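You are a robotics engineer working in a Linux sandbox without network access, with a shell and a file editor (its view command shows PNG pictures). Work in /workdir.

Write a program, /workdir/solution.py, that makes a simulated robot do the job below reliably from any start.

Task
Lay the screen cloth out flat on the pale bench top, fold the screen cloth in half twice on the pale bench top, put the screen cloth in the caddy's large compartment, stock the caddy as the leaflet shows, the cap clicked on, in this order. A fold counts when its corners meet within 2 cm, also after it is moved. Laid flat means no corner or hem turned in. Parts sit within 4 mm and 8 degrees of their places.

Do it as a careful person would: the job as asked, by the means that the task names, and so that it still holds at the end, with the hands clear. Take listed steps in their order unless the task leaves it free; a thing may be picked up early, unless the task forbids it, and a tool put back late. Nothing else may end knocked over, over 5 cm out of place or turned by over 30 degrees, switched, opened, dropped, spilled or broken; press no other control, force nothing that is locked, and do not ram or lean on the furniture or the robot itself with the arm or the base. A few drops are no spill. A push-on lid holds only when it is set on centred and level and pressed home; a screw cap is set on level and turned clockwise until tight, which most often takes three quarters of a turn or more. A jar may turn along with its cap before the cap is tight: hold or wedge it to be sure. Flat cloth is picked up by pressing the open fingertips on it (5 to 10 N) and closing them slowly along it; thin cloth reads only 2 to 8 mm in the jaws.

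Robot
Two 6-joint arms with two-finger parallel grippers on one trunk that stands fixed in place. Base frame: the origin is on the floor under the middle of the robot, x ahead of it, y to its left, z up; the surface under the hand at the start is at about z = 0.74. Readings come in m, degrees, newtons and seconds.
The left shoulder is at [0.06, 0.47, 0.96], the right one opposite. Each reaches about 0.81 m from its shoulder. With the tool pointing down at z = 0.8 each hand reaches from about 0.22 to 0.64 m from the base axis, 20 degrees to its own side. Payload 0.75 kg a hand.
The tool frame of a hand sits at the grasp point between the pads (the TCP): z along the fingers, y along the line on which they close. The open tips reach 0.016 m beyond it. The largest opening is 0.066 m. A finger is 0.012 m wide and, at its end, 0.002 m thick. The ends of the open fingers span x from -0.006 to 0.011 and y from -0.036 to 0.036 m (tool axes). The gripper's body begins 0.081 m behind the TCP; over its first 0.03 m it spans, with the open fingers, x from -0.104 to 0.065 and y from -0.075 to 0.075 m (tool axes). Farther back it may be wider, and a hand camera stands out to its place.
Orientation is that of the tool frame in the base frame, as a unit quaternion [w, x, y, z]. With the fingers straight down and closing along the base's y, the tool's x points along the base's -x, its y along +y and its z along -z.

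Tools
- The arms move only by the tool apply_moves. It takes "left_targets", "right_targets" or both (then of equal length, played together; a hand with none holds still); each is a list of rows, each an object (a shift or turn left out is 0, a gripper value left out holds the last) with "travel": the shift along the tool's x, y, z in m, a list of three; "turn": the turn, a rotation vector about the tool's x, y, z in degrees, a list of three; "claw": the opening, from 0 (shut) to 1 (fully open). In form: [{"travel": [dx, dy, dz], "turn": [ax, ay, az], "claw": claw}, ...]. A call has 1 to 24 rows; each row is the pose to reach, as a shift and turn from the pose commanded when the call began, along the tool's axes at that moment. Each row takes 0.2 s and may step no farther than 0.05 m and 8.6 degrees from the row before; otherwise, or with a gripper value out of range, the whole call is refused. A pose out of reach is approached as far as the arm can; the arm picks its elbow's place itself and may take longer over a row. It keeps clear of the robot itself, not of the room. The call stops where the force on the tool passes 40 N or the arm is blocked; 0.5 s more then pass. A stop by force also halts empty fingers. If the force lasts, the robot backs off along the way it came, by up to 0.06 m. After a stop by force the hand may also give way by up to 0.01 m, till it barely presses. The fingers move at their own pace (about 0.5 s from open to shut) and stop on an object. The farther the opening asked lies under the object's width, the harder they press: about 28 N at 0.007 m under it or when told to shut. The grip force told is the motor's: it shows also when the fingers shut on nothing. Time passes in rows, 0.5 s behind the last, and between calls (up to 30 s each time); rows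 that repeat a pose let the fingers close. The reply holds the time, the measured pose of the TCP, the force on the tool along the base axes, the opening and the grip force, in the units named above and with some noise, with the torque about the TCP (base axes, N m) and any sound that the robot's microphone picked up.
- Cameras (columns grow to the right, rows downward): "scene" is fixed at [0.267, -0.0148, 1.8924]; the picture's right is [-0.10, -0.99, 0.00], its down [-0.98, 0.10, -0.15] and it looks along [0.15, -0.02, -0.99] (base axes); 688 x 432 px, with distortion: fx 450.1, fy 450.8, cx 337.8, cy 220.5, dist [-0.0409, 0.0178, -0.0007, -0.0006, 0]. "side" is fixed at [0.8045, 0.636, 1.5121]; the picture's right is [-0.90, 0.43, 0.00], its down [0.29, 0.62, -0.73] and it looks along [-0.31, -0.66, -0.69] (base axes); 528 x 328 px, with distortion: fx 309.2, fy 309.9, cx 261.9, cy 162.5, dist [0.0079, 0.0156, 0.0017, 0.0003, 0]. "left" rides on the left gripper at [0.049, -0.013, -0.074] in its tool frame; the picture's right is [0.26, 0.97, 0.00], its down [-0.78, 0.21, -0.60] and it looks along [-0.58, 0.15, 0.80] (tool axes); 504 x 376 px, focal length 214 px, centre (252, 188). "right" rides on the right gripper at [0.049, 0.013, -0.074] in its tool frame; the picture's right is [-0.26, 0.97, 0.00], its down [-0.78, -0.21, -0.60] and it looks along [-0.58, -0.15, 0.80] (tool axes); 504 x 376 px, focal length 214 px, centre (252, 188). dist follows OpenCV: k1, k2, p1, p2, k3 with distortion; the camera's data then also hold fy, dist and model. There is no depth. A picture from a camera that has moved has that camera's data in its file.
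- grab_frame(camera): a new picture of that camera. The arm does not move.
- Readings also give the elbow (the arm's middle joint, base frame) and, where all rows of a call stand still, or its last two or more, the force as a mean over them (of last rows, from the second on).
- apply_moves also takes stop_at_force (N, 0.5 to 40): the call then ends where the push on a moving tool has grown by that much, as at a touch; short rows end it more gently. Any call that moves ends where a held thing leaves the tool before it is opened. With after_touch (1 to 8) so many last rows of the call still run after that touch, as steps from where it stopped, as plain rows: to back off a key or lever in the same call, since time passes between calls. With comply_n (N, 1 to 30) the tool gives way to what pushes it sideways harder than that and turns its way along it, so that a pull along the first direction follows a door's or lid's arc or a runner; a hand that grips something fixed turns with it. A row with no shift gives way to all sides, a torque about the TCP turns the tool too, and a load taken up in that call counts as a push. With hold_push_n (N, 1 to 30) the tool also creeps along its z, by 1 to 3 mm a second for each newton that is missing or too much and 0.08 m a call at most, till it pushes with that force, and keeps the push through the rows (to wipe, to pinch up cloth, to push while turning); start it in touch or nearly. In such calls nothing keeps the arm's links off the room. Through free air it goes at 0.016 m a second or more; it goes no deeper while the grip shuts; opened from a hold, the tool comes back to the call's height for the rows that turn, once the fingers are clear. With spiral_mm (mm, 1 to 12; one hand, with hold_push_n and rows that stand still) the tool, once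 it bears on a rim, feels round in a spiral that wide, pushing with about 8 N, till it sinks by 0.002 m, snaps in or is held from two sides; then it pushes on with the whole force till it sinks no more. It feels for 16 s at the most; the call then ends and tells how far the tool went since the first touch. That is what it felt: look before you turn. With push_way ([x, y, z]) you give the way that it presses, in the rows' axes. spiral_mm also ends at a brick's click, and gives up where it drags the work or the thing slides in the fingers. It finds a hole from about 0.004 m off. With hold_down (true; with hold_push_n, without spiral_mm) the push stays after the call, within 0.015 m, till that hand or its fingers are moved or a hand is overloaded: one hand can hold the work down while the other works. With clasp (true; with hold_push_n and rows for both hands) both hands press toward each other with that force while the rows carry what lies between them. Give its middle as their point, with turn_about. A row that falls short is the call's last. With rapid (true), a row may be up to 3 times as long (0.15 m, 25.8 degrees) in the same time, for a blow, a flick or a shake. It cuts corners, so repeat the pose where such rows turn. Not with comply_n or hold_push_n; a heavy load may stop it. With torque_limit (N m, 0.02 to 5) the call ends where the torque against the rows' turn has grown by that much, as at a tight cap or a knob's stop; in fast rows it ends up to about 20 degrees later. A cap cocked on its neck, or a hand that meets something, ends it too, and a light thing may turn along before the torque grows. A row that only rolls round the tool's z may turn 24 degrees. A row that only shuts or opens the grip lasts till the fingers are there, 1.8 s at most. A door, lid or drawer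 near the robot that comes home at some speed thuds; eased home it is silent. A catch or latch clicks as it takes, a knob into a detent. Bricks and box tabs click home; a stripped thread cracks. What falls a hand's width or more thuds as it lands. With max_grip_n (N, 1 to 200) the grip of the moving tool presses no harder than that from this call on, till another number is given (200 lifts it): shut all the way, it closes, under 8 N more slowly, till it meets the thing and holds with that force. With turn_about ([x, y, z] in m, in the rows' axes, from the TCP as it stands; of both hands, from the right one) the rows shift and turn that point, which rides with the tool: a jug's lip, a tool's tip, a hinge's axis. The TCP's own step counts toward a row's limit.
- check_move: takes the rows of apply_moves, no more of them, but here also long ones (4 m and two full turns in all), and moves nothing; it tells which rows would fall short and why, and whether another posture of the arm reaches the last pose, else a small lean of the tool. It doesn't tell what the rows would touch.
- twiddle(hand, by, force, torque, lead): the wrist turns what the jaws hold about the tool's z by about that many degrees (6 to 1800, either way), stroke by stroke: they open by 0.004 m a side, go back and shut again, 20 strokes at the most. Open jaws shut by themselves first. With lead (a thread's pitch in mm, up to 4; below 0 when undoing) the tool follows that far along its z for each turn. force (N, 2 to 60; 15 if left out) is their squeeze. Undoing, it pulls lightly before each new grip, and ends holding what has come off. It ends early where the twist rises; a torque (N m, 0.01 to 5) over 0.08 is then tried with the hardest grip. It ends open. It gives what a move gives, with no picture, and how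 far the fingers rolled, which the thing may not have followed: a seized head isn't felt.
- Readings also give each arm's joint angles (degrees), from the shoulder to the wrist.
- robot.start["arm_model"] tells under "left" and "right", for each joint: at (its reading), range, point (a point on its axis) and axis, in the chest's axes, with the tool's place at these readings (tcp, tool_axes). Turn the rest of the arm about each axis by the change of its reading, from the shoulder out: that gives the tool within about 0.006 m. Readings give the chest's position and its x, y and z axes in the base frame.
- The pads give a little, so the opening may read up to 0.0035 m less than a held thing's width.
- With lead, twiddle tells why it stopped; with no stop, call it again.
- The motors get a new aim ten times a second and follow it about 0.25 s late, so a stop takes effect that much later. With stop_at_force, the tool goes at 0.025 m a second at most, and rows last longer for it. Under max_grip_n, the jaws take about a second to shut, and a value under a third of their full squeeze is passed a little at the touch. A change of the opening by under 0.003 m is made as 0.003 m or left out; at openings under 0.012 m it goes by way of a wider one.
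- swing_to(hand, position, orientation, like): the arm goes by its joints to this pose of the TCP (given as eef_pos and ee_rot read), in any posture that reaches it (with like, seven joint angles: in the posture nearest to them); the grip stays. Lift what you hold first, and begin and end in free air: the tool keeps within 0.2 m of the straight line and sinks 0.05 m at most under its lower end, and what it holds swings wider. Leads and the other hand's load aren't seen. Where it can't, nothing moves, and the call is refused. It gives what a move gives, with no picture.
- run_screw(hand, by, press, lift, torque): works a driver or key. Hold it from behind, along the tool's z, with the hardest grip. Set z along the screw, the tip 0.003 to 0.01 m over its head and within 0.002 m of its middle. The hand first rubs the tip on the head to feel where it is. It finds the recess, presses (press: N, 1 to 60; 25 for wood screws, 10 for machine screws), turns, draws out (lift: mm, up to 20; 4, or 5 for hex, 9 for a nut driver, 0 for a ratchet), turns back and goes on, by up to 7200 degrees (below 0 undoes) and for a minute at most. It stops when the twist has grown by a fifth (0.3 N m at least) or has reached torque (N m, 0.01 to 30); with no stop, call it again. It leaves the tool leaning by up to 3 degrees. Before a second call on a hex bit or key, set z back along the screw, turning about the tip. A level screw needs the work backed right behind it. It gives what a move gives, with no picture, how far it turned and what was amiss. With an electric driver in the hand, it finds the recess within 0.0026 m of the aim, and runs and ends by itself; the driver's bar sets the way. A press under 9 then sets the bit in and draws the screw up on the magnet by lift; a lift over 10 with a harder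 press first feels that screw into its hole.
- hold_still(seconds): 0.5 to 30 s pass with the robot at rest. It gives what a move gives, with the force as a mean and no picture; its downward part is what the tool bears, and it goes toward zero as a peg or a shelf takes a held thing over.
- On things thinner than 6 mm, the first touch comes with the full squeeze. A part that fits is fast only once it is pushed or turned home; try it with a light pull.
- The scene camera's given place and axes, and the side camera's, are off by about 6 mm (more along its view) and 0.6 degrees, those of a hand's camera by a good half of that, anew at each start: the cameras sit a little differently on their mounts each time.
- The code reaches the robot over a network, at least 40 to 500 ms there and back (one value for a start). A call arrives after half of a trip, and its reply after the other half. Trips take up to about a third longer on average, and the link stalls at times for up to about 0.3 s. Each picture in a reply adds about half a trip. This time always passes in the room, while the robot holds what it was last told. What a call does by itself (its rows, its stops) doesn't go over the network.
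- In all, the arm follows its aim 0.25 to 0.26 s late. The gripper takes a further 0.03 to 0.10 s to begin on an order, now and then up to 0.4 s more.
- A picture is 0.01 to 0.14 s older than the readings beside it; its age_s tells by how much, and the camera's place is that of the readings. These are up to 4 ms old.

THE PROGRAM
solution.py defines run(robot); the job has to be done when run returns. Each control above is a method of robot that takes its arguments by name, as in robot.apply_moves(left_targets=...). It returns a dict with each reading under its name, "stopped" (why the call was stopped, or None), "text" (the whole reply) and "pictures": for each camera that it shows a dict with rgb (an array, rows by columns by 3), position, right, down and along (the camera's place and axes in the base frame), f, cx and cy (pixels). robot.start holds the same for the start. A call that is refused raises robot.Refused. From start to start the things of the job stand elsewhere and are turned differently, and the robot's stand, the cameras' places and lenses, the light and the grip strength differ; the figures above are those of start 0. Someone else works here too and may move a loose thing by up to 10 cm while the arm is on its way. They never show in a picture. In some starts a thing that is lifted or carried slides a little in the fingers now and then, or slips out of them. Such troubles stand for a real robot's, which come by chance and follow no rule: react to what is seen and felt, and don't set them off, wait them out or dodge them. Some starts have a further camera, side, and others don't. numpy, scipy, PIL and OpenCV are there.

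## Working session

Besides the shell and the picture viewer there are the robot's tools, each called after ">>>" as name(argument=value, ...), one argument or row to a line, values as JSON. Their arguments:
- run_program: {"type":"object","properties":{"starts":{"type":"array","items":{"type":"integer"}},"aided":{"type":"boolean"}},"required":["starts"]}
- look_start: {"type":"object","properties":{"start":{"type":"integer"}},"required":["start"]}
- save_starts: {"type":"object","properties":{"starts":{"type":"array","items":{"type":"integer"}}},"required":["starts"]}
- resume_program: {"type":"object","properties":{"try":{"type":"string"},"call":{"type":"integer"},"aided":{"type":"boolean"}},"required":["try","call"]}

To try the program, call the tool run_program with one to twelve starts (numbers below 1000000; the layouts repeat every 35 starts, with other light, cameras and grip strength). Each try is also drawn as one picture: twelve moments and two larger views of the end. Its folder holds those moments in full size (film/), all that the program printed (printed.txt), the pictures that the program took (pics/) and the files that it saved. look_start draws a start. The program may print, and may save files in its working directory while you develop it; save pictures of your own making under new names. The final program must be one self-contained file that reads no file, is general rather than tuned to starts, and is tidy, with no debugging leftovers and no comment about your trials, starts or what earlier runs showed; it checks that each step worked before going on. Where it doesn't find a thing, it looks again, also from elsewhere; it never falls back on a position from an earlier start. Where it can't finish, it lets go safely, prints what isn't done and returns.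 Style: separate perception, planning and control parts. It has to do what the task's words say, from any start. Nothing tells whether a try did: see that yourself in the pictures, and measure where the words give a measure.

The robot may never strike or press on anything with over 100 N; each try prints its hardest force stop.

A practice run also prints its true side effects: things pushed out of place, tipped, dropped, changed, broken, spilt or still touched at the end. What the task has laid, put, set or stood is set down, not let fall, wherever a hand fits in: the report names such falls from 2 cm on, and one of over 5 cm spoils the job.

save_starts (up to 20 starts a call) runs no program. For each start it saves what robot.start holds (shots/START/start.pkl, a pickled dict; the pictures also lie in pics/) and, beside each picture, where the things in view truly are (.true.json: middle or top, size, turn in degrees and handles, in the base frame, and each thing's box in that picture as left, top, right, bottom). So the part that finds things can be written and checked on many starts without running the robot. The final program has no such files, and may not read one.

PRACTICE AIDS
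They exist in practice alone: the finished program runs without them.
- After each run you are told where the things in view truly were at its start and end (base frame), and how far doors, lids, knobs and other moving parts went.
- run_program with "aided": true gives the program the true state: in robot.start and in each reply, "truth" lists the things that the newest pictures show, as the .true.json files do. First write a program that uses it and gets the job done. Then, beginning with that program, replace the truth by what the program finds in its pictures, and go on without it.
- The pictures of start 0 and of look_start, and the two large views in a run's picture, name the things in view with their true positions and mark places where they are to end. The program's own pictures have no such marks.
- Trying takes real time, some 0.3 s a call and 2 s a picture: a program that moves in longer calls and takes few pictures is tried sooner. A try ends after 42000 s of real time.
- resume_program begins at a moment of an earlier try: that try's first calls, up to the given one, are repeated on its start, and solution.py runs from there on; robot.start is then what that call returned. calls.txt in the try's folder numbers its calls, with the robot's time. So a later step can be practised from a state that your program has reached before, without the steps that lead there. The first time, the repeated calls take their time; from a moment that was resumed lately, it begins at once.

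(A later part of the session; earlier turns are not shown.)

```bash
cd /workdir/dev; cat z.py; rm -f ../view/a.png; ls ../runs/10[348]_start*/s*ridge* | tr '\n' ' ' | sed 's/..\/runs\///g'
```

```text
# z.py cols file... : c*.pkl -> zoomed top view round the cloth with true corners; jpg as is
from a23 import *
from PIL import Image
import os
def zoomed(f,half=float(os.environ.get("H",0.17))):
    cell=half/189
    b,V,d=loadc(f); m=b.cloth.middle; g=Grid(m-half,m+half,cell)
    im=np.clip(cv2.remap(V.rgb.astype(np.float32),g.pixels(V,BENCH_Z+0.005),None,cv2.INTER_CUBIC),0,255).astype(np.uint8)
    for k,c in enumerate(d['truth'].get('screen cloth',{}).get('own_corners',[])):
        p=tuple(int(v) for v in g.index(np.array(c))[::-1]); cv2.circle(im,p,3,(255,0,0),1); cv2.putText(im,str(k),(p[0]+4,p[1]-4+10*(k%2)),0,.4,(255,0,0),1)
    return im
cols=int(sys.argv[1]); ims=[]
for pat in sys.argv[2:]:
    for f in sorted(glob.glob('/workdir/runs/'+pat)):
        im=zoomed(f) if f.endswith('.pkl') else np.array(Image.open(f).convert('RGB'))
        s=min(376/im.shape[0],504/im.shape[1]); im=cv2.resize(im,None,fx=s,fy=s,interpolation=cv2.INTER_AREA)
        cv2.putText(im,'/'.join(f.split('/')[-2:])[:-4],(3,12),0,.42,(0,0,255),1); ims.append(im)
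rows=[]
for i in range(0,len(ims),cols):
    rows.append(np.hstack([np.pad(x,((0,378-x.shape[0]),(0,2),(0,0))) for x in ims[i:i+cols]]))
W=max(r.shape[1] for r in rows); os.makedirs('/workdir/view',exist_ok=True)
Image.fromarray(np.vstack([np.pad(r,((0,0),(0,W-r.shape[1]),(0,0))) for r in rows])).save('/workdir/view/a.png')
103_start100/s319_ridge_r.jpg 103_start100/s320_ridge_s.jpg 103_start100/s849_ridge_r.jpg 103_start100/s850_ridge_s.jpg 103_start101/s731_ridge_r.jpg 103_start101/s732_ridge_s.jpg 103_start104/s491_ridge_r.jpg 103_start104/s492_ridge_s.jpg 103_start104/s799_ridge_r.jpg 103_start104/s800_ridge_s.jpg 103_start70/s1092_ridge_r.jpg 103_start70/s1093_ridge_s.jpg 103_start70/s385_ridge_r.jpg 103_start70/s386_ridge_s.jpg 103_start70/s657_ridge_r.jpg 103_start70/s658_ridge_s.jpg 103_start71/s375_ridge_r.jpg 103_start71/s376_ridge_s.jpg 103_start71/s966_ridge_r.jpg 103_start71/s967_ridge_s.jpg 103_start72/s279_ridge_r.jpg 103_start72/s280_ridge_s.jpg 103_start72/s636_ridge_r.jpg 103_start72/s637_ridge_s.jpg 103_start75/s1121_ridge_r.jpg 103_start75/s1122_ridge_s.jpg 103_start75/s269_ridge_r.jpg 103_start75/s270_ridge_s.jpg 103_start75/s535_ridge_r.jpg 103_start75/s536_ridge_s.jpg 103_start84/s562_ridge_r.jpg 103_start84/s563_ridge_s.jpg 103_start93/s499_ridge_r.jpg 103_start93/s500_ridge_s.jpg 103_start98/s448_ridge_r.jpg 103_start98/s449_ridge_s.jpg 104_start108/s241_ridge_r.jpg 104_start108/s242_ridge_s.jpg 104_start109/s287_ridge_r.jpg 104_start109/s288_ridge_s.jpg 104_start109/s608_ridge_r.jpg 104_start109/s609_ridge_s.jpg 104_start109/s941_ridge_r.jpg 104_start109/s942_ridge_s.jpg 104_start112/s435_ridge_r.jpg 104_start112/s436_ridge_s.jpg 104_start122/s748_ridge_r.jpg 104_start122/s749_ridge_s.jpg 104_start124/s244_ridge_r.jpg 104_start124/s245_ridge_s.jpg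 104_start124/s747_ridge_r.jpg 104_start124/s748_ridge_s.jpg 104_start125/s390_ridge_r.jpg 104_start125/s391_ridge_s.jpg 104_start125/s884_ridge_r.jpg 104_start125/s885_ridge_s.jpg 104_start127/s292_ridge_r.jpg 104_start127/s293_ridge_s.jpg 104_start127/s537_ridge_r.jpg 104_start127/s538_ridge_s.jpg 104_start130/s560_ridge_r.jpg 104_start130/s561_ridge_s.jpg 104_start131/s1091_ridge_r.jpg 104_start131/s1092_ridge_s.jpg 104_start131/s281_ridge_r.jpg 104_start131/s282_ridge_s.jpg 104_start131/s537_ridge_r.jpg 104_start131/s538_ridge_s.jpg 104_start131/s847_ridge_r.jpg 104_start131/s848_ridge_s.jpg 104_start132/s1007_ridge_r.jpg 104_start132/s1008_ridge_s.jpg 104_start132/s542_ridge_r.jpg 104_start132/s543_ridge_s.jpg 104_start138/s1151_ridge_r.jpg 104_start138/s1152_ridge_s.jpg 104_start138/s348_ridge_r.jpg 104_start138/s349_ridge_s.jpg 104_start75/s448_ridge_r.jpg 104_start75/s449_ridge_s.jpg 108_start131/s502_ridge_r.jpg 108_start131/s503_ridge_s.jpg 108_start131/s507_ridge_r.jpg 108_start131/s726_ridge_r.jpg 108_start131/s727_ridge_s.jpg 108_start142/s763_ridge_r.jpg 108_start142/s764_ridge_s.jpg 108_start143/s240_ridge_r.jpg 108_start143/s241_ridge_s.jpg 108_start143/s245_ridge_r.jpg 108_start143/s454_ridge_r.jpg 108_start143/s455_ridge_s.jpg 108_start143/s777_ridge_r.jpg 108_start143/s778_ridge_s.jpg 108_start147/s342_ridge_r.jpg 108_start147/s343_ridge_s.jpg 108_start149/s610_ridge_r.jpg 108_start149/s611_ridge_s.jpg 108_start150/s346_ridge_r.jpg 108_start150/s347_ridge_s.jpg 
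```

```bash
cd /workdir/dev; python3 z.py 4 104_start127/s537_r* 104_start112/s435_r* 104_start122/s748_r* 104_start125/s390_r* 108_start142/s763_r* 103_start71/s375_r* 104_start132/s1007_r* 108_start143/s240_r*  103_start84/s562_r* 104_start109/s287_r* 104_start109/s608_r* 108_start147/s342_r* 108_start143/s454_r* 103_start72/s636_r* 104_start125/s884_r* 108_start131/s726_r*
```

```text
(no output)
```

View /workdir/view/a.png

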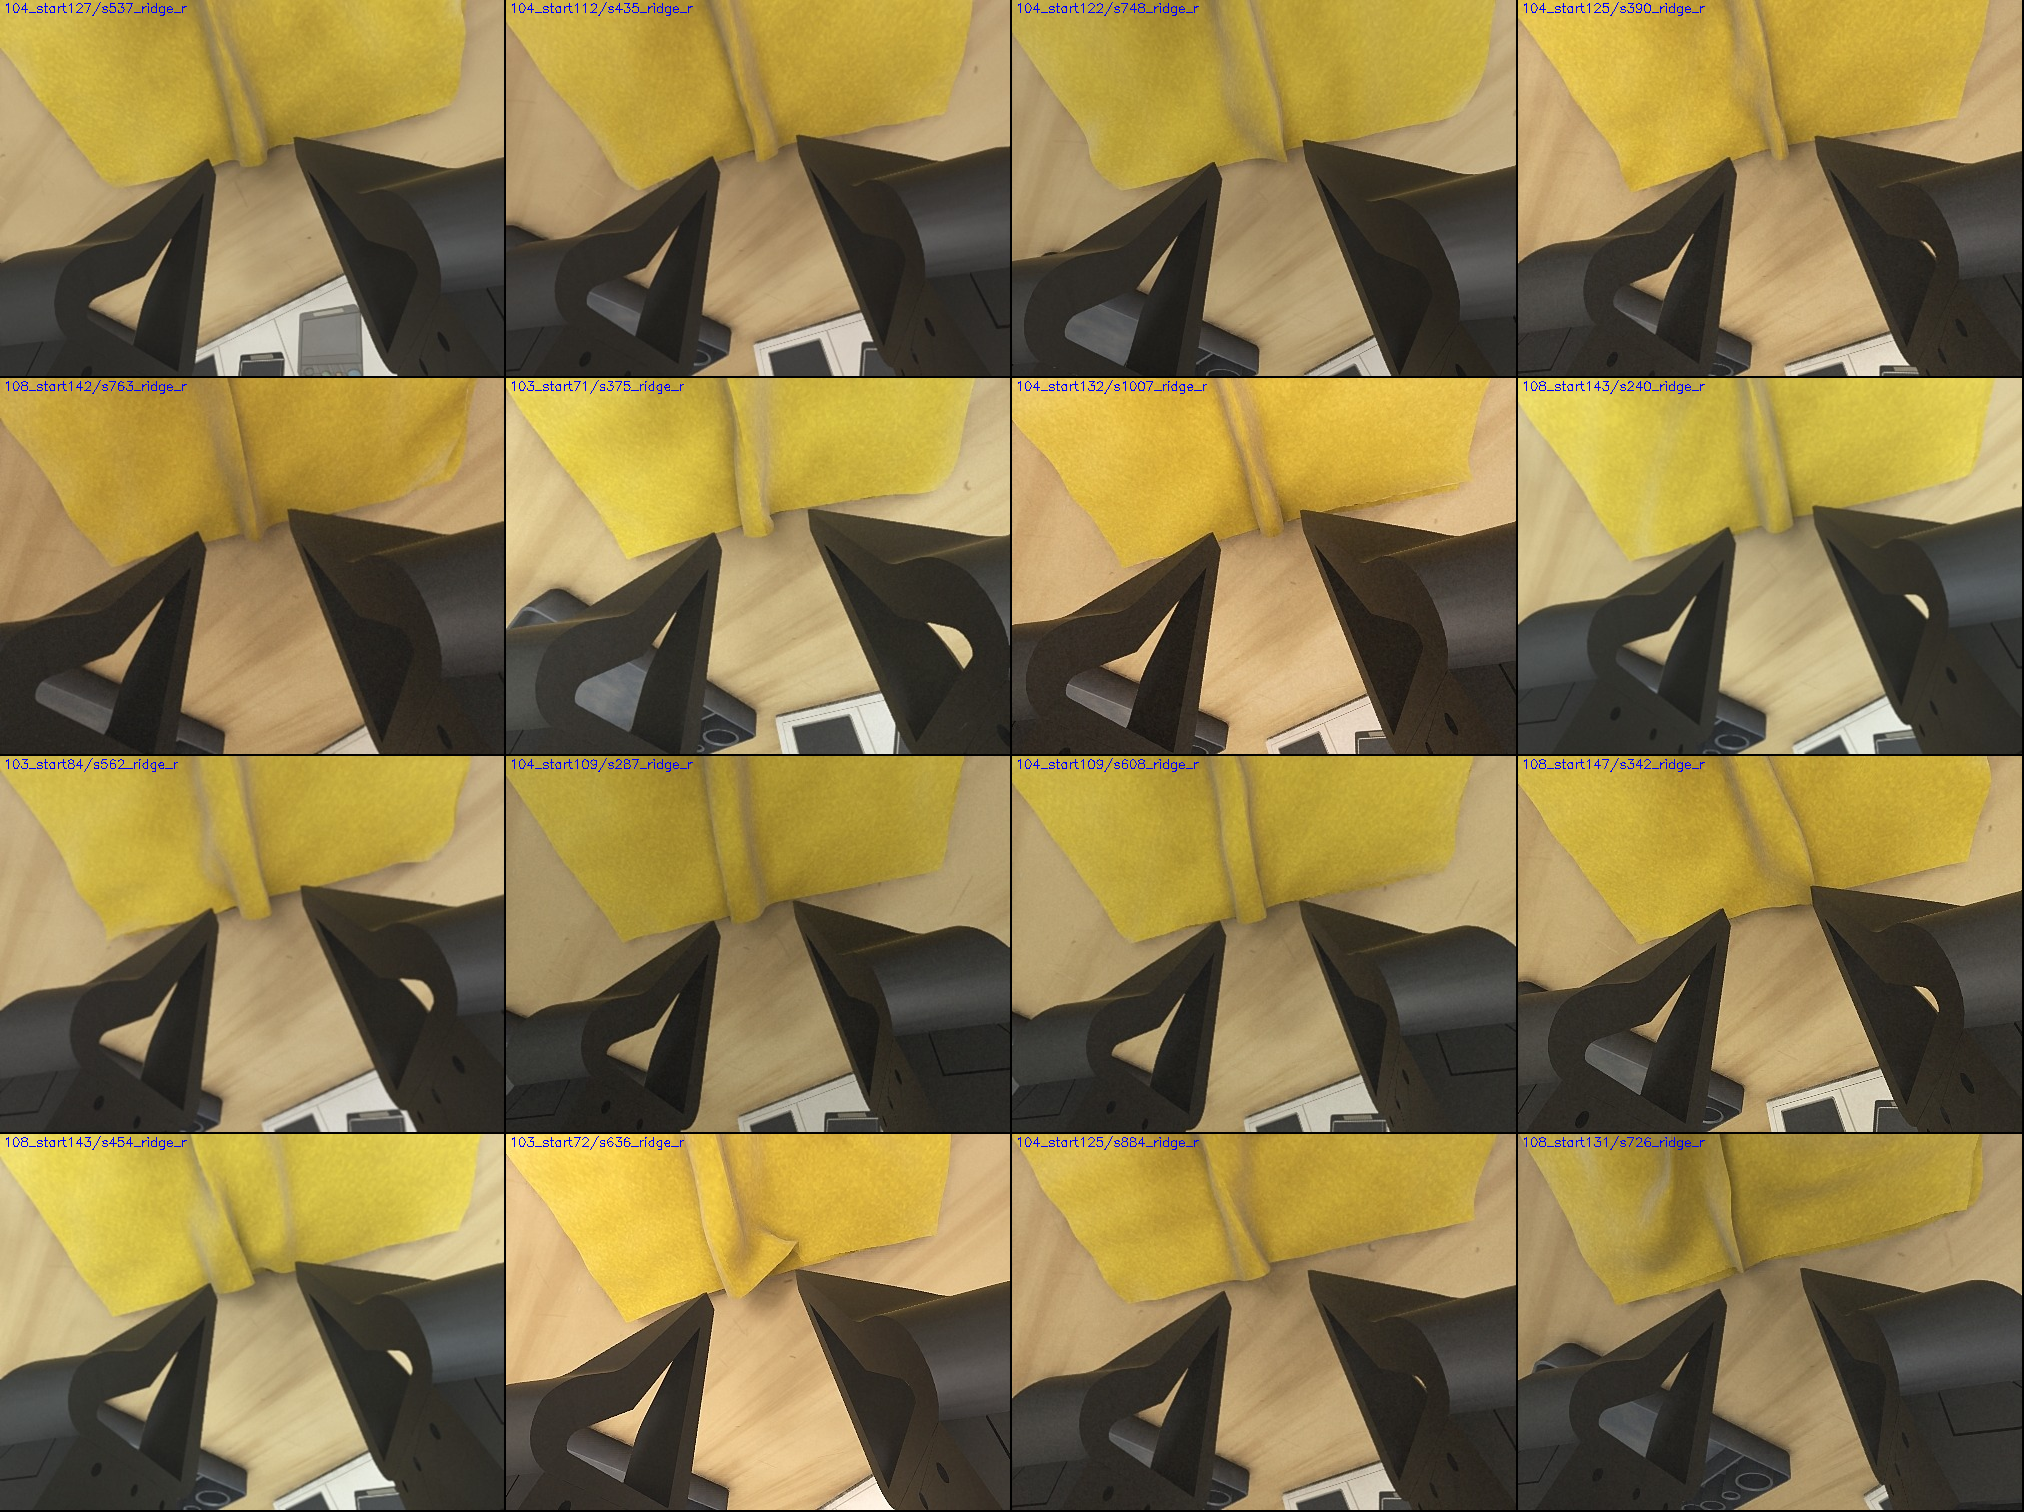

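```bash
cd /workdir/dev; for d in ../runs/108_start*; do awk -v D=${d##*/} '/ corners /{c=$0} / area /{a=$0; if(g){print D,c; print D,a; g=0; print ""}} /MISHAP fold it in half again/{print D,c; print D,a; g=1}' $d/log.txt; done | cut -c1-210; rm ../view/a.png; python3 z.py 4 108_start109/c*_f1[12].pkl 108_start109/c*_f3[67].pkl  108_start140/c*_f1[78].pkl 108_start147/c*_f4[45].pkl 108_start150/c*_f4[12].pkl 108_start143/c*_f5[89].pkl
```

```text
108_start109 [331 t747] f11 corners [[400, -195, 745], [404, -195, 745], [566, 50, 742], [564, 51, 741]] gaps [4, 296, 296, 294, 293, 2] open 0.5 top 0.755 
108_start109 [331 t747] f11 area 0.482 sides [288.8, 135.4, 290.8, 138.7] bulge [4.2, 3.9, 7.3, 2.9] miss [3.6, 3.8, 3.6, 5.8] 
108_start109 [345 t778] f12 corners [[394, -189, 745], [397, -189, 745], [560, 53, 742], [559, 54, 741]] gaps [3, 293, 294, 292, 292, 2] open 0.49 top 0.754 
108_start109 [345 t778] f12 area 0.473 sides [266.3, 137.9, 287.7, 139.2] bulge [9.1, 4.0, 15.9, 3.9] miss [3.4, 5.8, 4.4, 6.2] 

108_start109 [698 t1674] f36 corners [[401, -197, 741], [398, -193, 743], [567, 49, 741], [564, 52, 741]] gaps [5, 297, 298, 295, 296, 4] open 0.51 top 0.753 
108_start109 [698 t1674] f36 area 0.492 sides [289.8, 135.2, 291.7, 140.8] bulge [3.6, 2.7, 8.7, 3.4] miss [4.4, 3.9, 3.3, 4.8] 
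108_start109 [711 t1703] f37 corners [[394, -191, 741], [392, -187, 743], [561, 53, 741], [559, 55, 741]] gaps [5, 296, 296, 294, 294, 3] open 0.5 top 0.754 
108_start109 [711 t1703] f37 area 0.475 sides [266.9, 137.4, 288.5, 139.2] bulge [9.5, 3.7, 17.6, 3.3] miss [4.8, 3.9, 2.5, 5.2] 

108_start109 [882 t2150] f48 corners [[402, -193, 741], [404, -194, 741], [566, 52, 741], [558, 58, 741]] gaps [2, 295, 296, 295, 295, 10] open 0.51 top 0.756 
108_start109 [882 t2150] f48 area 0.483 sides [288.2, 132.8, 288.7, 139.6] bulge [3.9, 3.5, 9.5, 3.7] miss [2.6, 4.9, 3.6, 6.2] 
108_start109 [895 t2178] f49 corners [[400, -190, 741], [401, -191, 742], [562, 55, 741], [555, 60, 741]] gaps [2, 294, 294, 294, 294, 9] open 0.5 top 0.754 
108_start109 [895 t2178] f49 area 0.477 sides [275.6, 136.0, 288.7, 137.5] bulge [6.9, 3.2, 15.6, 3.4] miss [3.0, 4.9, 3.0, 6.0] 

108_start140 [370 t878] f17 corners [[582, 21, 747], [417, -223, 744], [414, -226, 742], [578, 20, 741]] gaps [295, 299, 7, 5, 292, 296] open 0.52 top 0.755 
108_start140 [370 t878] f17 area 0.500 sides [291.5, 142.4, 293.8, 142.4] bulge [2.3, 2.9, 5.2, 2.2] miss [1.3, 3.4, 3.1, 2.6] 
108_start140 [383 t907] f18 corners [[573, 25, 746], [409, -217, 744], [407, -220, 742], [571, 24, 741]] gaps [292, 296, 5, 4, 290, 294] open 0.49 top 0.756 
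108_start140 [383 t907] f18 area 0.472 sides [258.1, 143.2, 291.6, 142.4] bulge [14.0, 2.4, 15.9, 2.7] miss [4.0, 4.0, 2.8, 3.3] 

108_start140 [995 t2463] f54 corners [[572, 29, 742], [570, 31, 742], [435, -232, 744], [445, -230, 745]] gaps [3, 295, 288, 296, 289, 10] open 0.5 top 0.755 
108_start140 [995 t2463] f54 area 0.482 sides [281.9, 136.7, 286.6, 138.3] bulge [3.9, 5.6, 11.3, 2.7] miss [3.4, 5.7, 1.3, 6.8] 
108_start140 [1008 t2492] f55 corners [[567, 30, 742], [566, 32, 741], [435, -232, 743], [444, -230, 746]] gaps [2, 293, 288, 295, 289, 10] open 0.49 top 0.756 
108_start140 [1008 t2492] f55 area 0.474 sides [267.4, 139.6, 284.4, 139.8] bulge [8.9, 6.3, 13.7, 4.9] miss [5.6, 5.8, 1.1, 7.3] 

108_start143 [1003 t2277] f58 corners [[568, 43, 755], [402, -195, 746], [401, -196, 741], [551, 48, 750]] gaps [290, 292, 18, 5, 285, 287] open 0.51 top 0.755 
108_start143 [1003 t2277] f58 area 0.499 sides [287.3, 141.5, 289.1, 142.1] bulge [3.1, 3.5, 8.6, 6.0] miss [1.6, 3.3, 3.0, 7.6] 
108_start143 [1016 t2304] f59 corners [[561, 46, 753], [398, -193, 746], [397, -194, 741], [544, 50, 750]] gaps [289, 291, 18, 5, 284, 285] open 0.49 top 0.757 
108_start143 [1016 t2304] f59 area 0.475 sides [261.6, 142.6, 285.9, 142.3] bulge [12.3, 4.4, 16.3, 7.1] miss [3.2, 2.8, 3.7, 6.9] 

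108_start147 [866 t1909] f44 corners [[389, -195, 741], [550, 50, 743], [556, 52, 750], [391, -193, 750]] gaps [293, 298, 9, 9, 290, 295] open 0.51 top 0.753 
108_start147 [866 t1909] f44 area 0.498 sides [289.5, 139.2, 291.4, 138.8] bulge [4.1, 3.5, 7.2, 3.4] miss [4.8, 6.0, 3.7, 4.9] 
108_start147 [879 t1935] f45 corners [[383, -191, 741], [543, 54, 743], [547, 56, 750], [385, -188, 750]] gaps [293, 297, 10, 8, 289, 293] open 0.49 top 0.759 
108_start147 [879 t1935] f45 area 0.468 sides [261.1, 141.6, 290.5, 139.8] bulge [15.4, 3.6, 14.7, 6.4] miss [5.2, 3.5, 3.1, 4.1] 

108_start150 [764 t1872] f41 corners [[590, 23, 742], [426, -221, 741], [426, -220, 749], [585, 19, 745]] gaps [294, 293, 7, 8, 288, 287] open 0.51 top 0.753 
108_start150 [764 t1872] f41 area 0.496 sides [292.7, 140.8, 290.0, 136.5] bulge [2.7, 3.2, 8.7, 3.8] miss [2.2, 3.6, 3.0, 7.8] 
108_start150 [778 t1903] f42 corners [[587, 26, 742], [420, -217, 741], [419, -214, 749], [579, 22, 744]] gaps [295, 293, 9, 9, 287, 285] open 0.5 top 0.755 
108_start150 [778 t1903] f42 area 0.479 sides [274.8, 139.1, 288.8, 140.1] bulge [10.6, 3.9, 12.5, 4.7] miss [3.5, 4.0, 3.4, 5.9] 
```

View /workdir/view/a.png

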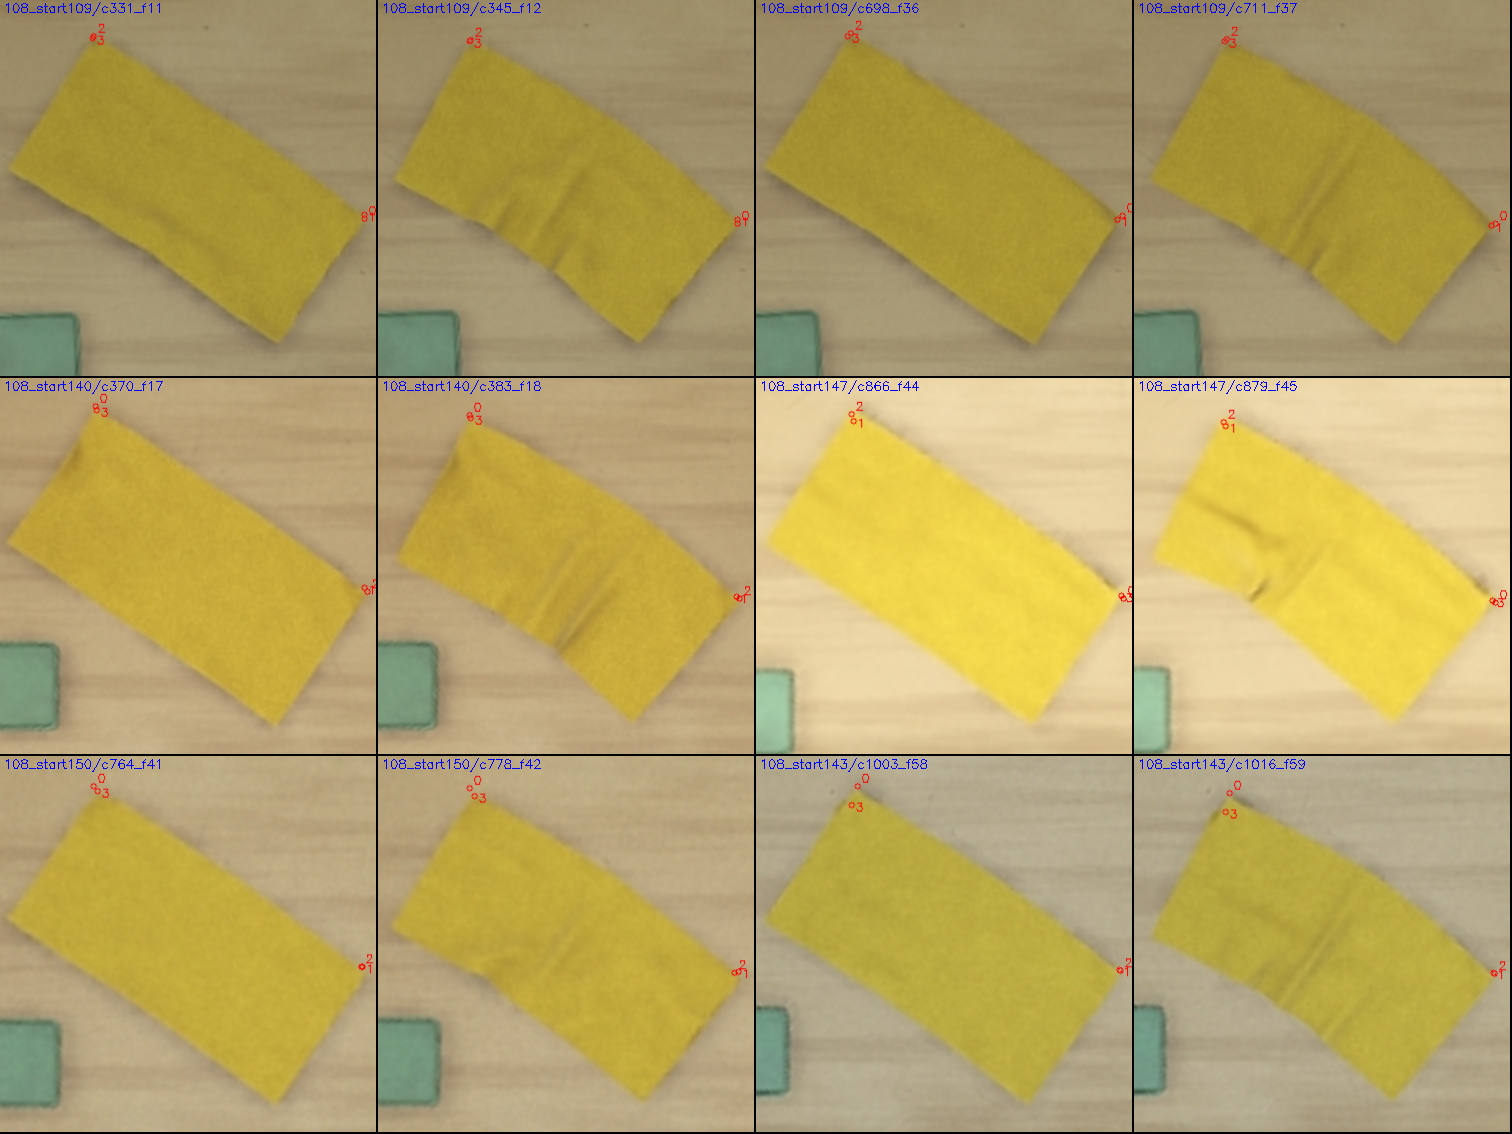

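```bash
cd /workdir/dev; python3 a64.py 108,104,103 -20 | grep " k " | awk '{z=$3; gsub(/[z\[\]]/,"",z); if (z+0>=7) print}' | sort -t'[' -k3 -n; ls ../runs | sed 's/_start.*//' | uniq | tr '\n' ' '
```

```text
108/150:290 r10.6 z[12.0] T in[-9.9] lack -3.7 y-132 k -> z[8.0] in[-3.0] lack 1.4
104/75:400 r12.2 z[12.0] T in[-7.7] lack -1.6 y-38 k -> z[6.0] in[-10.0] lack -0.2
104/138:285 r12.7 z[11.0] T in[-7.2] lack -0.2 y50 k -> z[6.0] in[-10.4] lack -4.0
104/138:551 r9.4 z[8.0] T in[-6.7] lack 1.1 y-48 k -> z[2.0] in[-8.3] lack -1.5
104/138:270 r15.7 z[15.0] T in[-6.6] lack 0.3 y50 k -> z[11.0] in[-7.2] lack -0.2
104/132:379 r11.2 z[12.0] T in[-5.9] lack -1.0 y48 k -> z[8.0] in[-8.9] lack -3.8
104/75:939 r13.7 z[8.0] T in[-3.9] lack 2.3 y-45 k -> z[7.0] in[-6.7] lack 0.5
108/149:377 r11.7 z[8.0] T in[-3.6] lack 3.5 y138 k -> z[5.0] in[-3.1] lack 2.6
108/75:385 r9.0 z[9.0] T in[-2.6] lack 2.0 y-42 k -> z[4.0] in[-4.5] lack 2.9
104/75:581 r12.3 z[11.0] T in[-2.4] lack 3.9 y47 k -> z[6.0] in[0.9] lack 8.7
104/75:909 r11.4 z[11.0] T in[-1.8] lack 3.9 y48 k -> z[5.0] in[-0.2] lack 7.5
108/148:322 r10.0 z[9.0] T in[-1.8] lack -1.8 y62 k -> z[3.0] in[0.0] lack 1.6
104/75:320 r11.8 z[11.0] T in[-0.9] lack 5.8 y53 k -> z[8.0] in[3.3] lack 10.2
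108/143:964 r9.9 z[9.0] T in[-0.9] lack 2.9 y-45 k -> z[4.0] in[-3.1] lack 1.9
104/108:576 r9.6 z[8.0] T in[-0.6] lack 3.0 y-44 k -> z[6.0] in[-2.6] lack -0.0
108/148:646 r12.6 z[12.0] T in[-0.5] lack -2.2 y54 k -> z[1.0] in[-1.8] lack 3.9 OTHER
104/75:698 r17.5 z[17.0] T in[-0.3] lack 5.5 y48 k -> z[4.0] in[3.7] lack 12.3
104/130:255 r19.0 z[13.0] T in[-0.1] lack 2.3 y131 k -> z[2.0] in[7.3] lack 3.6 OTHER
108/143:393 r15.6 z[9.0] T in[0.0] lack 1.1 y127 k -> z[4.0] in[-1.1] lack 0.6
108/149:789 r10.6 z[11.0] T in[-0.0] lack 3.1 y152 k -> z[11.0] in[8.8] lack 9.9
108/131:1066 r12.5 z[12.0] T in[0.2] lack 2.3 y-45 k -> z[11.0] in[-3.5] lack 0.6
108/109:838 r11.4 z[12.0] T in[0.4] lack 3.8 y137 k -> z[4.0] in[1.1] lack 3.2
104/108:727 r11.7 z[11.0] T in[0.5] lack 3.1 y-41 k -> z[5.0] in[0.8] lack 3.3
108/148:631 r13.1 z[13.0] T in[0.6] lack -2.5 y54 k -> z[12.0] in[-0.5] lack -2.2
108/140:334 r13.4 z[11.0] T in[0.8] lack 2.5 y-41 k -> z[1.0] in[1.5] lack 5.9
104/127:479 r12.5 z[10.0] T in[1.1] lack 6.0 y137 k -> z[4.0] in[-4.1] lack 0.8
108/131:289 r12.3 z[11.0] T in[1.2] lack 3.5 y123 k -> z[8.0] in[-0.3] lack 1.6
104/122:691 r10.8 z[9.0] T in[1.6] lack 4.6 y-119 k -> z[8.0] in[2.3] lack 5.4
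104/131:926 r10.0 z[10.0] T in[1.6] lack 4.9 y-57 k -> z[5.0] in[2.0] lack 6.0
108/131:307 r15.6 z[13.0] T in[1.8] lack 5.2 y-145 k -> z[2.0] in[2.2] lack 5.1
104/125:615 r11.5 z[8.0] T in[2.1] lack 5.3 y-112 k -> z[5.0] in[8.5] lack 12.5
104/130:227 r9.6 z[8.0] T in[2.1] lack -0.1 y132 k -> z[9.0] in[3.0] lack 1.6
108/75:889 r10.6 z[8.0] T in[2.3] lack 0.7 y141 k -> z[8.0] in[4.9] lack 3.2
108/109:652 r10.3 z[11.0] T in[2.4] lack 6.0 y137 k -> z[3.0] in[-0.5] lack 2.7
104/125:332 r9.5 z[7.0] T in[2.6] lack 4.3 y-112 k -> z[5.0] in[5.1] lack 7.4
104/109:236 r13.6 z[14.0] T in[2.9] lack 2.8 y-45 k -> z[2.0] in[-2.3] lack 1.3
108/140:957 r17.8 z[16.0] T in[2.9] lack 2.8 y-40 k -> z[1.0] in[-4.6] lack 0.3
104/130:241 r13.4 z[9.0] T in[3.0] lack 1.6 y131 k -> z[13.0] in[-0.1] lack 2.3
104/131:897 r10.5 z[9.0] T in[3.2] lack 5.4 y104 k -> z[7.0] in[0.6] lack 2.4
104/125:1105 r38.4 z[11.0] T in[3.6] lack 4.0 y-115 k -> z[11.0] in[3.6] lack 4.3
104/125:1121 r36.9 z[11.0] T in[3.6] lack 4.3 y-115 k -> z[7.0] in[5.8] lack 10.9 OTHER
108/149:1006 r10.8 z[11.0] T in[3.8] lack 6.7 y150 k -> z[8.0] in[-3.3] lack 2.3
104/131:700 r18.3 z[16.0] T in[4.2] lack 6.0 y135 k -> z[1.0] in[-5.7] lack 2.7
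108/150:926 r13.6 z[11.0] T in[4.2] lack 5.4 y139 k -> z[6.0] in[5.7] lack 7.1
104/131:725 r9.1 z[10.0] T in[4.7] lack 5.5 y-44 k -> z[4.0] in[-0.3] lack 4.5
108/140:309 r9.0 z[7.0] T in[4.8] lack 7.3 y139 k -> z[1.0] in[2.6] lack 4.9
108/147:822 r12.5 z[10.0] T in[4.8] lack 9.8 y137 k -> z[1.0] in[1.5] lack 7.2
104/125:1089 r38.9 z[11.0] T in[4.9] lack 4.3 y-115 k -> z[11.0] in[3.6] lack 4.0
104/138:880 r13.8 z[13.0] T in[5.0] lack 7.3 y58 k -> z[1.0] in[0.1] lack 3.8
108/131:443 r13.4 z[12.0] T in[5.5] lack 7.5 y135 k -> z[10.0] in[6.8] lack 7.5
108/131:274 r11.0 z[11.0] T in[5.6] lack 6.3 y125 k -> z[11.0] in[1.2] lack 3.5
104/75:344 r13.9 z[14.0] T in[5.7] lack 1.4 y-127 k -> z[9.0] in[6.1] lack 2.5
108/150:535 r13.1 z[12.0] F in[5.8] lack 12.3 y48 k -> z[8.0] in[8.8] lack 15.1
108/141:481 r9.4 z[9.0] T in[5.9] lack 4.7 y60 k -> z[6.0] in[4.5] lack 5.8
108/75:875 r12.1 z[9.0] T in[6.0] lack 4.6 y141 k -> z[8.0] in[2.3] lack 0.7
104/75:361 r10.6 z[9.0] T in[6.1] lack 2.5 y-127 k -> z[9.0] in[6.0] lack 2.6
108/75:975 r11.1 z[8.0] T in[6.2] lack 5.3 y138 k -> z[6.0] in[6.8] lack 5.4
108/149:553 r9.7 z[12.0] T in[7.4] lack 5.2 y152 k -> z[12.0] in[2.7] lack 1.8
104/125:242 r41.5 z[9.0] T in[7.7] lack 8.2 y-111 k -> z[5.0] in[4.2] lack 6.9
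108/131:1051 r16.4 z[16.0] T in[7.9] lack 8.0 y-46 k -> z[12.0] in[0.2] lack 2.3
104/131:234 r12.0 z[12.0] T in[8.1] lack 6.7 y44 k -> z[3.0] in[3.4] lack 5.7
108/150:945 r11.6 z[15.0] T in[8.1] lack 7.8 y-114 k -> z[5.0] in[2.8] lack 3.1
108/143:714 r19.4 z[19.0] T in[8.7] lack 10.0 y46 k -> z[6.0] in[2.4] lack 7.5
108/147:598 r14.4 z[14.0] T in[9.0] lack 6.8 y45 k -> z[1.0] in[14.6] lack 16.9
108/150:266 r20.8 z[20.0] T in[9.2] lack 13.0 y49 k -> z[3.0] in[-6.4] lack 1.5
108/147:685 r9.3 z[7.0] T in[9.5] lack 9.4 y49 k -> z[2.0] in[13.2] lack 14.4
104/122:676 r19.0 z[20.0] T in[11.6] lack 14.5 y-119 k -> z[9.0] in[1.6] lack 4.6
104/131:1035 r20.2 z[17.0] T in[11.9] lack 14.8 y136 k -> z[1.0] in[3.9] lack 5.6
104/124:699 r10.0 z[11.0] T in[13.6] lack 6.6 y-31 k -> z[5.0] in[10.8] lack 8.5
108/148:481 r12.3 z[13.0] F in[17.5] lack 12.6 y-26 k -> z[10.0] in[18.5] lack 17.0
104/130:512 r12.8 z[17.0] F in[21.2] lack 19.3 y-39 k -> z[7.0] in[-7.2] lack 2.4
108/131:427 r17.0 z[19.0] T in[23.0] lack 19.4 y135 k -> z[12.0] in[5.5] lack 7.5
108/149:813 r8.1 z[16.0] F in[34.6] lack 18.9 y-34 k -> z[17.0] in[33.0] lack 20.4
108/148:616 r10.1 z[10.0] F in[39.8] lack 20.8 y57 k -> z[13.0] in[0.6] lack -2.5
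003 004 005 006 007 008 009 010 011 012 013 014 015 016 017 018 019 020 021 022 023 024 025 026 027 028 029 030 031 032 033 034 035 036 037 038 041 042 043 044 045 046 047 048 049 050 051 052 053 054 055 056 057 058 059 060 061 062 063 064 065 066 067 068 069 070 071 072 073 074 075 076 077 078 079 080 081 082 083 084 085 086 087 088 089 090 091 092 093 094 095 096 097 098 099 100 101 102 103 104 105 106 107 108 
```

```bash
cd /workdir/dev; python3 build.py; cat a60.py | head -30; cat ../src/20_percept_base.py
```

```text
import sys,glob,re,numpy as np
R=[]
for run in sys.argv[1:]:
  for d in sorted(glob.glob('/workdir/runs/%s_start*'%run)):
    for l in open(d+'/log.txt'):
        if '] sharp' in l: sh=eval(re.search(r'sharp (\[.*?\])',l)[1])
        if m:=re.search(r'\[(\d+) .*RISE (\S+) true (\[.*?\]) pointed (\w+) in (\[.*?\]) lack (\S+) yaw (\S+) share (\S+)',l):
            if float(m[8])>0.5: R.append((d[23:],int(m[1]),float(m[2]),max(eval(m[3]) or [-1]),m[4],sorted(sh),float(m[6]),m[7]))
print(len(R))
for r in sorted(R,key=lambda r:r[3]):
    if r[2]>9 or r[3]>9: print(*r)


# ======================================================================================
# Perception: colours and edges
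# ======================================================================================

def blur(image, sigma):
    return cv2.GaussianBlur(image.astype(np.float32, copy=False), (0, 0), sigma)


def disc(radius):
    size = 2 * max(int(round(radius)), 0) + 1
    return cv2.getStructuringElement(cv2.MORPH_ELLIPSE, (size, size))


def grow(mask, radius):
    return cv2.dilate(mask.astype(np.uint8), disc(radius)) > 0


def shrink(mask, radius):
    return cv2.erode(mask.astype(np.uint8), disc(radius)) > 0


def blobs(mask, smallest=1):
    """The connected parts of a mask, largest first."""
    count, labels, stats, _ = cv2.connectedComponentsWithStats(mask.astype(np.uint8))
    order = sorted(range(1, count), key=lambda i: -stats[i, cv2.CC_STAT_AREA])
    return [labels == i for i in order if stats[i, cv2.CC_STAT_AREA] >= smallest]


def log_colours(rgb, sigma):
    """log(red / green), log(green / blue) and log(green) of each pixel."""
    logs = np.log(blur(rgb, sigma) + 4)
    return np.dstack([logs[..., 0] - logs[..., 1], logs[..., 1] - logs[..., 2], logs[..., 1]])


def wood_colour(view):
    """The log colour of the bench top: the commonest pale, warm colour where the bench has to be."""
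    places = view.on_plane(np.dstack(np.indices(view.rgb.shape[:2])[::-1])[::2, ::2])
    values = log_colours(view.rgb, 1.0)[::2, ::2][(abs(places[..., :2] - [0.54, -0.12]) < [0.24, 0.54]).all(-1)]
    values = values[(values[:, 2] > np.log(90)) & (abs(values[:, 0] - 0.2) < 0.19) & (abs(values[:, 1] - 0.4) < 0.3)]
    if len(values) < 300:
        return np.array([0.18, 0.36, 5.05])
    counts, reds, blues = np.histogram2d(values[:, 0], values[:, 1], bins=[38, 30], range=[[0.01, 0.39], [0.1, 0.7]])
    i, j = np.unravel_index(blur(counts, 1.5).argmax(), counts.shape)
    near = (abs(values[:, 0] - reds[i] - 0.005) < 0.04) & (abs(values[:, 1] - blues[j] - 0.01) < 0.08)
    return np.median(values[near], axis=0)


def tints(view):
    """Log colours relative to the bench top, which takes out the light's and the camera's cast."""
    if "tints" not in view.cache:
        view.cache["tints"] = log_colours(view.rgb, 0.8) - wood_colour(view)
    return view.cache["tints"]


def wood_mask(view):
    tint = tints(view)
    mask = ((tint[..., 0] / 0.085) ** 2 + (tint[..., 1] / 0.17) ** 2 < 1) & (tint[..., 2] > -0.5)
    return grow(shrink(grow(mask, 1), 2), 1)


def find_edges(image, pixels, normals, reach):
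    """Where the image rises most along each normal, within reach pixels, and by how much a pixel."""
    steps = np.arange(-reach - 0.5, reach + 0.6, 0.5)
    slope = np.gradient(sample(image, pixels[:, None] + steps[:, None] * normals[:, None]), 0.5, axis=1)
    best = slope[:, 1:-1].argmax(1) + 1
    before, peak, after = (slope[np.arange(len(pixels)), best + k] for k in (-1, 0, 1))
    offset = steps[best] + 0.25 * np.clip((before - after) / (before - 2 * peak + after - 1e-9), -2, 2)
    return pixels + offset[:, None] * normals, np.where((peak >= before) & (peak >= after), peak, 0.0)


def normals_of(pixels, ahead):
    """Unit normals on the right-hand side of the steps from pixels to ahead, as the picture shows them."""
    along = unit(ahead - pixels)
    return np.stack([-along[..., 1], along[..., 0]], -1)
```

```bash
cd /workdir/dev; cat > a66.py <<'E'
from a23 import *
from PIL import Image
def mk(v):
    V=View.__new__(View); V.rgb=v['rgb']; V.pose=Pose(v['place'],v['axes']); V.focal=v['focal']; V.centre=v['centre']; V.distortion=v['dist']; V.cache={}; V.hidden=v['hidden']; V.joints=None; return V
def shadow(view,corner,way):
    along, across = np.mgrid[-0.04:0.03:0.001, -0.03:0.03:0.001]
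    pixels = view.project(at_height(corner + np.dstack([along, across]) @ rot_z(way)[:2, :2].T, CLOTH_Z))
    cloth = blobs((sample(yellowness(view), pixels) > 0.15) | (along < -0.035))[0]
    shade=sample(tints(view)[...,2],pixels); d=(np.median(shade[cloth])-shade)*shrink(cloth,1)
    k=np.unravel_index(d.argmax(),d.shape); return d.max(),across[k],along[k],pixels
if __name__=='__main__':
  R=[]
  for run in sys.argv[1:]:
    for f in sorted(glob.glob('/workdir/runs/%s_start*/p[0-9]*.pkl'%run)):
        d=pickle.load(open(f,'rb')); o=Outline(d['outline']); lack=-o.depth(d['corner'])[0]
        if o.share<0.8 or lack<0.0085 or 'screen cloth' not in d['truth']: continue
        C=np.array(d['truth']['screen cloth']['own_corners']); c=C[length(C[:,:2]-d['corner']).argmin()]; V=mk(d['view']); way=heading(d['out'])
        s=shadow(V,d['corner'],way); loc=(c[:2]-d['corner'])@rot_z(way)[:2,:2]
        im=cv2.resize(cv2.remap(V.rgb,s[3].astype(np.float32),None,cv2.INTER_CUBIC),None,fx=3,fy=3,interpolation=cv2.INTER_CUBIC)
        cv2.putText(im,'%.2f z%.0f l%.0f'%(s[0],1000*c[2]-740,1000*lack),(2,12),0,.45,(255,0,0)); cv2.circle(im,(int(90+3000*loc[1]),int(120+3000*loc[0])),3,(255,0,0)); cv2.circle(im,(int(90+3000*s[1]),int(120+3000*s[2])),2,(0,0,255))
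        R.append((s[0],'%-22s dark %.2f at %4.0f %4.0f | z %2.0f in %4.0f across %4.0f lack %.0f'%(f[14:-4],s[0],1000*s[2],1000*s[1],1000*c[2]-740,-1000*loc[0],1000*loc[1],1000*lack),im))
  R.sort(key=lambda r:r[0])
  for r in R: print(r[1])
  I=[r[2] for r in R]; I+=[0*I[0]]*(-len(I)%11); Image.fromarray(np.vstack([np.hstack(I[k:k+11]) for k in range(0,len(I),11)])).save('/workdir/view/a.png')
E
rm ../view/a.png; python3 a66.py 104 108
```

```text
108_start148/p471      dark 0.04 at  -24  -26 | z  3 in   31 across    3 lack 13
108_start148/p341      dark 0.06 at  -40    0 | z  3 in   44 across    7 lack 26
104_start122/p391      dark 0.06 at  -23   25 | z  1 in   20 across    2 lack 11
108_start142/p563      dark 0.06 at  -38   -9 | z  1 in   42 across  -10 lack 21
104_start127/p475      dark 0.07 at   -5   12 | z  1 in    1 across    9 lack 9
104_start124/p574      dark 0.08 at  -29  -28 | z  1 in   12 across   -3 lack 11
108_start75/p360       dark 0.09 at  -33  -11 | z  1 in   34 across  -10 lack 19
108_start148/p496      dark 0.09 at   -6   -2 | z 10 in   19 across   -2 lack 17
104_start125/p1084     dark 0.09 at  -38  -13 | z  1 in   22 across   -5 lack 11
104_start124/p714      dark 0.10 at  -24  -30 | z  5 in   11 across   -4 lack 9
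104_start131/p945      dark 0.10 at  -33   28 | z  1 in    8 across    1 lack 12
108_start75/p599       dark 0.10 at  -28    0 | z  1 in   31 across   -9 lack 17
104_start122/p577      dark 0.10 at  -17  -23 | z  1 in    6 across   -2 lack 9
104_start75/p596       dark 0.11 at  -26   29 | z  6 in    1 across   -3 lack 9
104_start108/p520      dark 0.11 at  -23   28 | z  1 in   22 across   -2 lack 13
108_start75/p1067      dark 0.12 at  -28   -3 | z  1 in   30 across  -11 lack 16
108_start140/p811      dark 0.12 at    4   26 | z  1 in   39 across   -2 lack 11
104_start108/p869      dark 0.12 at  -38  -26 | z  1 in   10 across    4 lack 13
108_start75/p786       dark 0.12 at  -28    7 | z  2 in   29 across  -14 lack 15
104_start108/p829      dark 0.12 at  -20  -29 | z  1 in   21 across   -5 lack 11
104_start108/p853      dark 0.12 at  -37  -24 | z  1 in   11 across    3 lack 13
108_start147/p613      dark 0.12 at  -20   29 | z  1 in   15 across    4 lack 17
104_start108/p559      dark 0.12 at  -17   29 | z  1 in   11 across    8 lack 16
108_start131/p333      dark 0.12 at  -38   -5 | z  1 in   33 across   -8 lack 17
108_start149/p903      dark 0.13 at  -12  -21 | z  1 in    3 across   -5 lack 9
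104_start130/p381      dark 0.13 at  -40  -23 | z  1 in   18 across    8 lack 19
108_start148/p667      dark 0.13 at   -5   17 | z  1 in    7 across    1 lack 10
108_start149/p373      dark 0.13 at  -39   17 | z  1 in   20 across    2 lack 13
108_start147/p700      dark 0.13 at  -21   28 | z  2 in   13 across    4 lack 15
108_start131/p1047     dark 0.14 at  -40  -22 | z  1 in   19 across    9 lack 13
108_start131/p348      dark 0.14 at  -19  -30 | z  1 in   33 across  -10 lack 18
104_start75/p335       dark 0.14 at  -17   23 | z  8 in    3 across   -6 lack 10
104_start130/p366      dark 0.15 at  -37  -19 | z  1 in   17 across    7 lack 16
108_start148/p878      dark 0.15 at  -31  -30 | z  1 in   19 across    1 lack 15
108_start142/p548      dark 0.15 at  -23  -30 | z  1 in   40 across   -6 lack 19
108_start146/p449      dark 0.15 at  -25  -30 | z  1 in   24 across   -2 lack 14
108_start147/p685      dark 0.15 at  -25   29 | z  7 in    9 across    2 lack 9
108_start149/p466      dark 0.18 at  -14  -11 | z  1 in   15 across  -10 lack 11
108_start150/p728      dark 0.18 at  -12   18 | z  2 in    5 across   -3 lack 11
108_start147/p709      dark 0.18 at  -40  -29 | z  1 in    4 across    5 lack 10
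108_start148/p355      dark 0.19 at  -33   29 | z  6 in   32 across   26 lack 10
108_start149/p923      dark 0.19 at  -37  -26 | z  1 in   21 across    5 lack 9
108_start75/p374       dark 0.19 at  -23  -16 | z  1 in   34 across   -8 lack 20
104_start125/p632      dark 0.19 at  -38  -25 | z  5 in    9 across   -1 lack 13
108_start147/p726      dark 0.20 at  -37  -23 | z  1 in    1 across    4 lack 11
104_start125/p1138     dark 0.21 at  -14  -10 | z  7 in    6 across    1 lack 11
108_start141/p1002     dark 0.21 at  -39  -27 | z  1 in   19 across    0 lack 14
108_start140/p829      dark 0.22 at  -32  -30 | z  1 in   41 across   14 lack 23
104_start75/p713       dark 0.24 at  -12   10 | z  4 in    4 across   -8 lack 12
104_start75/p818       dark 0.24 at   -9    9 | z  4 in    2 across   -8 lack 11
108_start141/p522      dark 0.27 at  -40  -30 | z  5 in   30 across    5 lack 23
108_start148/p956      dark 0.29 at  -40  -21 | z  1 in    6 across   -0 lack 9
108_start141/p505      dark 0.30 at  -37  -29 | z  2 in   34 across    3 lack 18
108_start149/p1002     dark 0.35 at    9    3 | z 16 in    8 across    3 lack 10
108_start143/p714      dark 0.37 at   11    4 | z 19 in    9 across    3 lack 10
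104_start122/p676      dark 0.41 at   -5    3 | z 20 in   12 across    5 lack 15
108_start150/p642      dark 0.41 at   -3    3 | z 10 in   13 across    1 lack 11
108_start150/p550      dark 0.43 at  -13  -14 | z  8 in    9 across   -3 lack 15
108_start147/p822      dark 0.45 at  -13  -17 | z 10 in    5 across    2 lack 10
108_start148/p365      dark 0.48 at   -6   -5 | z 12 in   18 across   -5 lack 14
104_start75/p928       dark 0.50 at    2    0 | z 10 in   13 across   -6 lack 9
104_start75/p385       dark 0.51 at  -27  -26 | z  5 in   43 across    6 lack 24
108_start148/p481      dark 0.51 at   -4   -6 | z 13 in   18 across   -5 lack 13
104_start131/p1035     dark 0.53 at  -12   13 | z 17 in   12 across    4 lack 15
108_start149/p785      dark 0.54 at    7    2 | z 17 in   11 across    3 lack 12
104_start109/p812      dark 0.58 at   11   -5 | z 24 in   25 across  -11 lack 16
108_start148/p888      dark 0.58 at   -3   -2 | z 12 in   16 across   -4 lack 11
108_start150/p535      dark 0.61 at   -9    8 | z 12 in    6 across   -5 lack 12
104_start130/p512      dark 0.63 at  -12    3 | z 17 in   21 across    4 lack 19
108_start149/p1030     dark 0.66 at  -19   10 | z 11 in   28 across    6 lack 16
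108_start149/p803      dark 0.67 at    1   -1 | z 11 in    9 across    2 lack 10
104_start108/p669      dark 0.67 at  -11    1 | z 11 in   20 across    2 lack 15
108_start150/p922      dark 0.68 at  -13  -10 | z  9 in    8 across   -1 lack 14
108_start147/p521      dark 0.68 at   -4   -1 | z 13 in   17 across   -8 lack 9
104_start122/p534      dark 0.69 at   -7   -3 | z 15 in   21 across   -2 lack 15
108_start148/p947      dark 0.69 at  -10    0 | z 11 in   21 across    1 lack 12
108_start146/p666      dark 0.70 at   -7    9 | z 14 in   18 across    7 lack 13
108_start75/p497       dark 0.75 at  -14   -2 | z 15 in   20 across    2 lack 16
108_start131/p427      dark 0.75 at   -6   -4 | z 19 in   23 across   -2 lack 19
108_start148/p616      dark 0.75 at  -18  -17 | z 10 in   40 across   -2 lack 21
108_start141/p903      dark 0.77 at  -10    2 | z 11 in   29 across   -7 lack 15
108_start149/p813      dark 0.78 at  -19   17 | z 16 in   35 across   11 lack 19
108_start149/p828      dark 0.79 at  -16    0 | z 17 in   33 across    3 lack 20
108_start75/p871       dark 0.80 at  -11    1 | z 11 in   18 across    2 lack 14
108_start75/p694       dark 0.81 at  -15    0 | z 10 in   21 across    1 lack 17
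108_start75/p971       dark 0.83 at  -11    1 | z 11 in   18 across    4 lack 14
108_start150/p266      dark 0.93 at  -15   13 | z 20 in    9 across    2 lack 13
```

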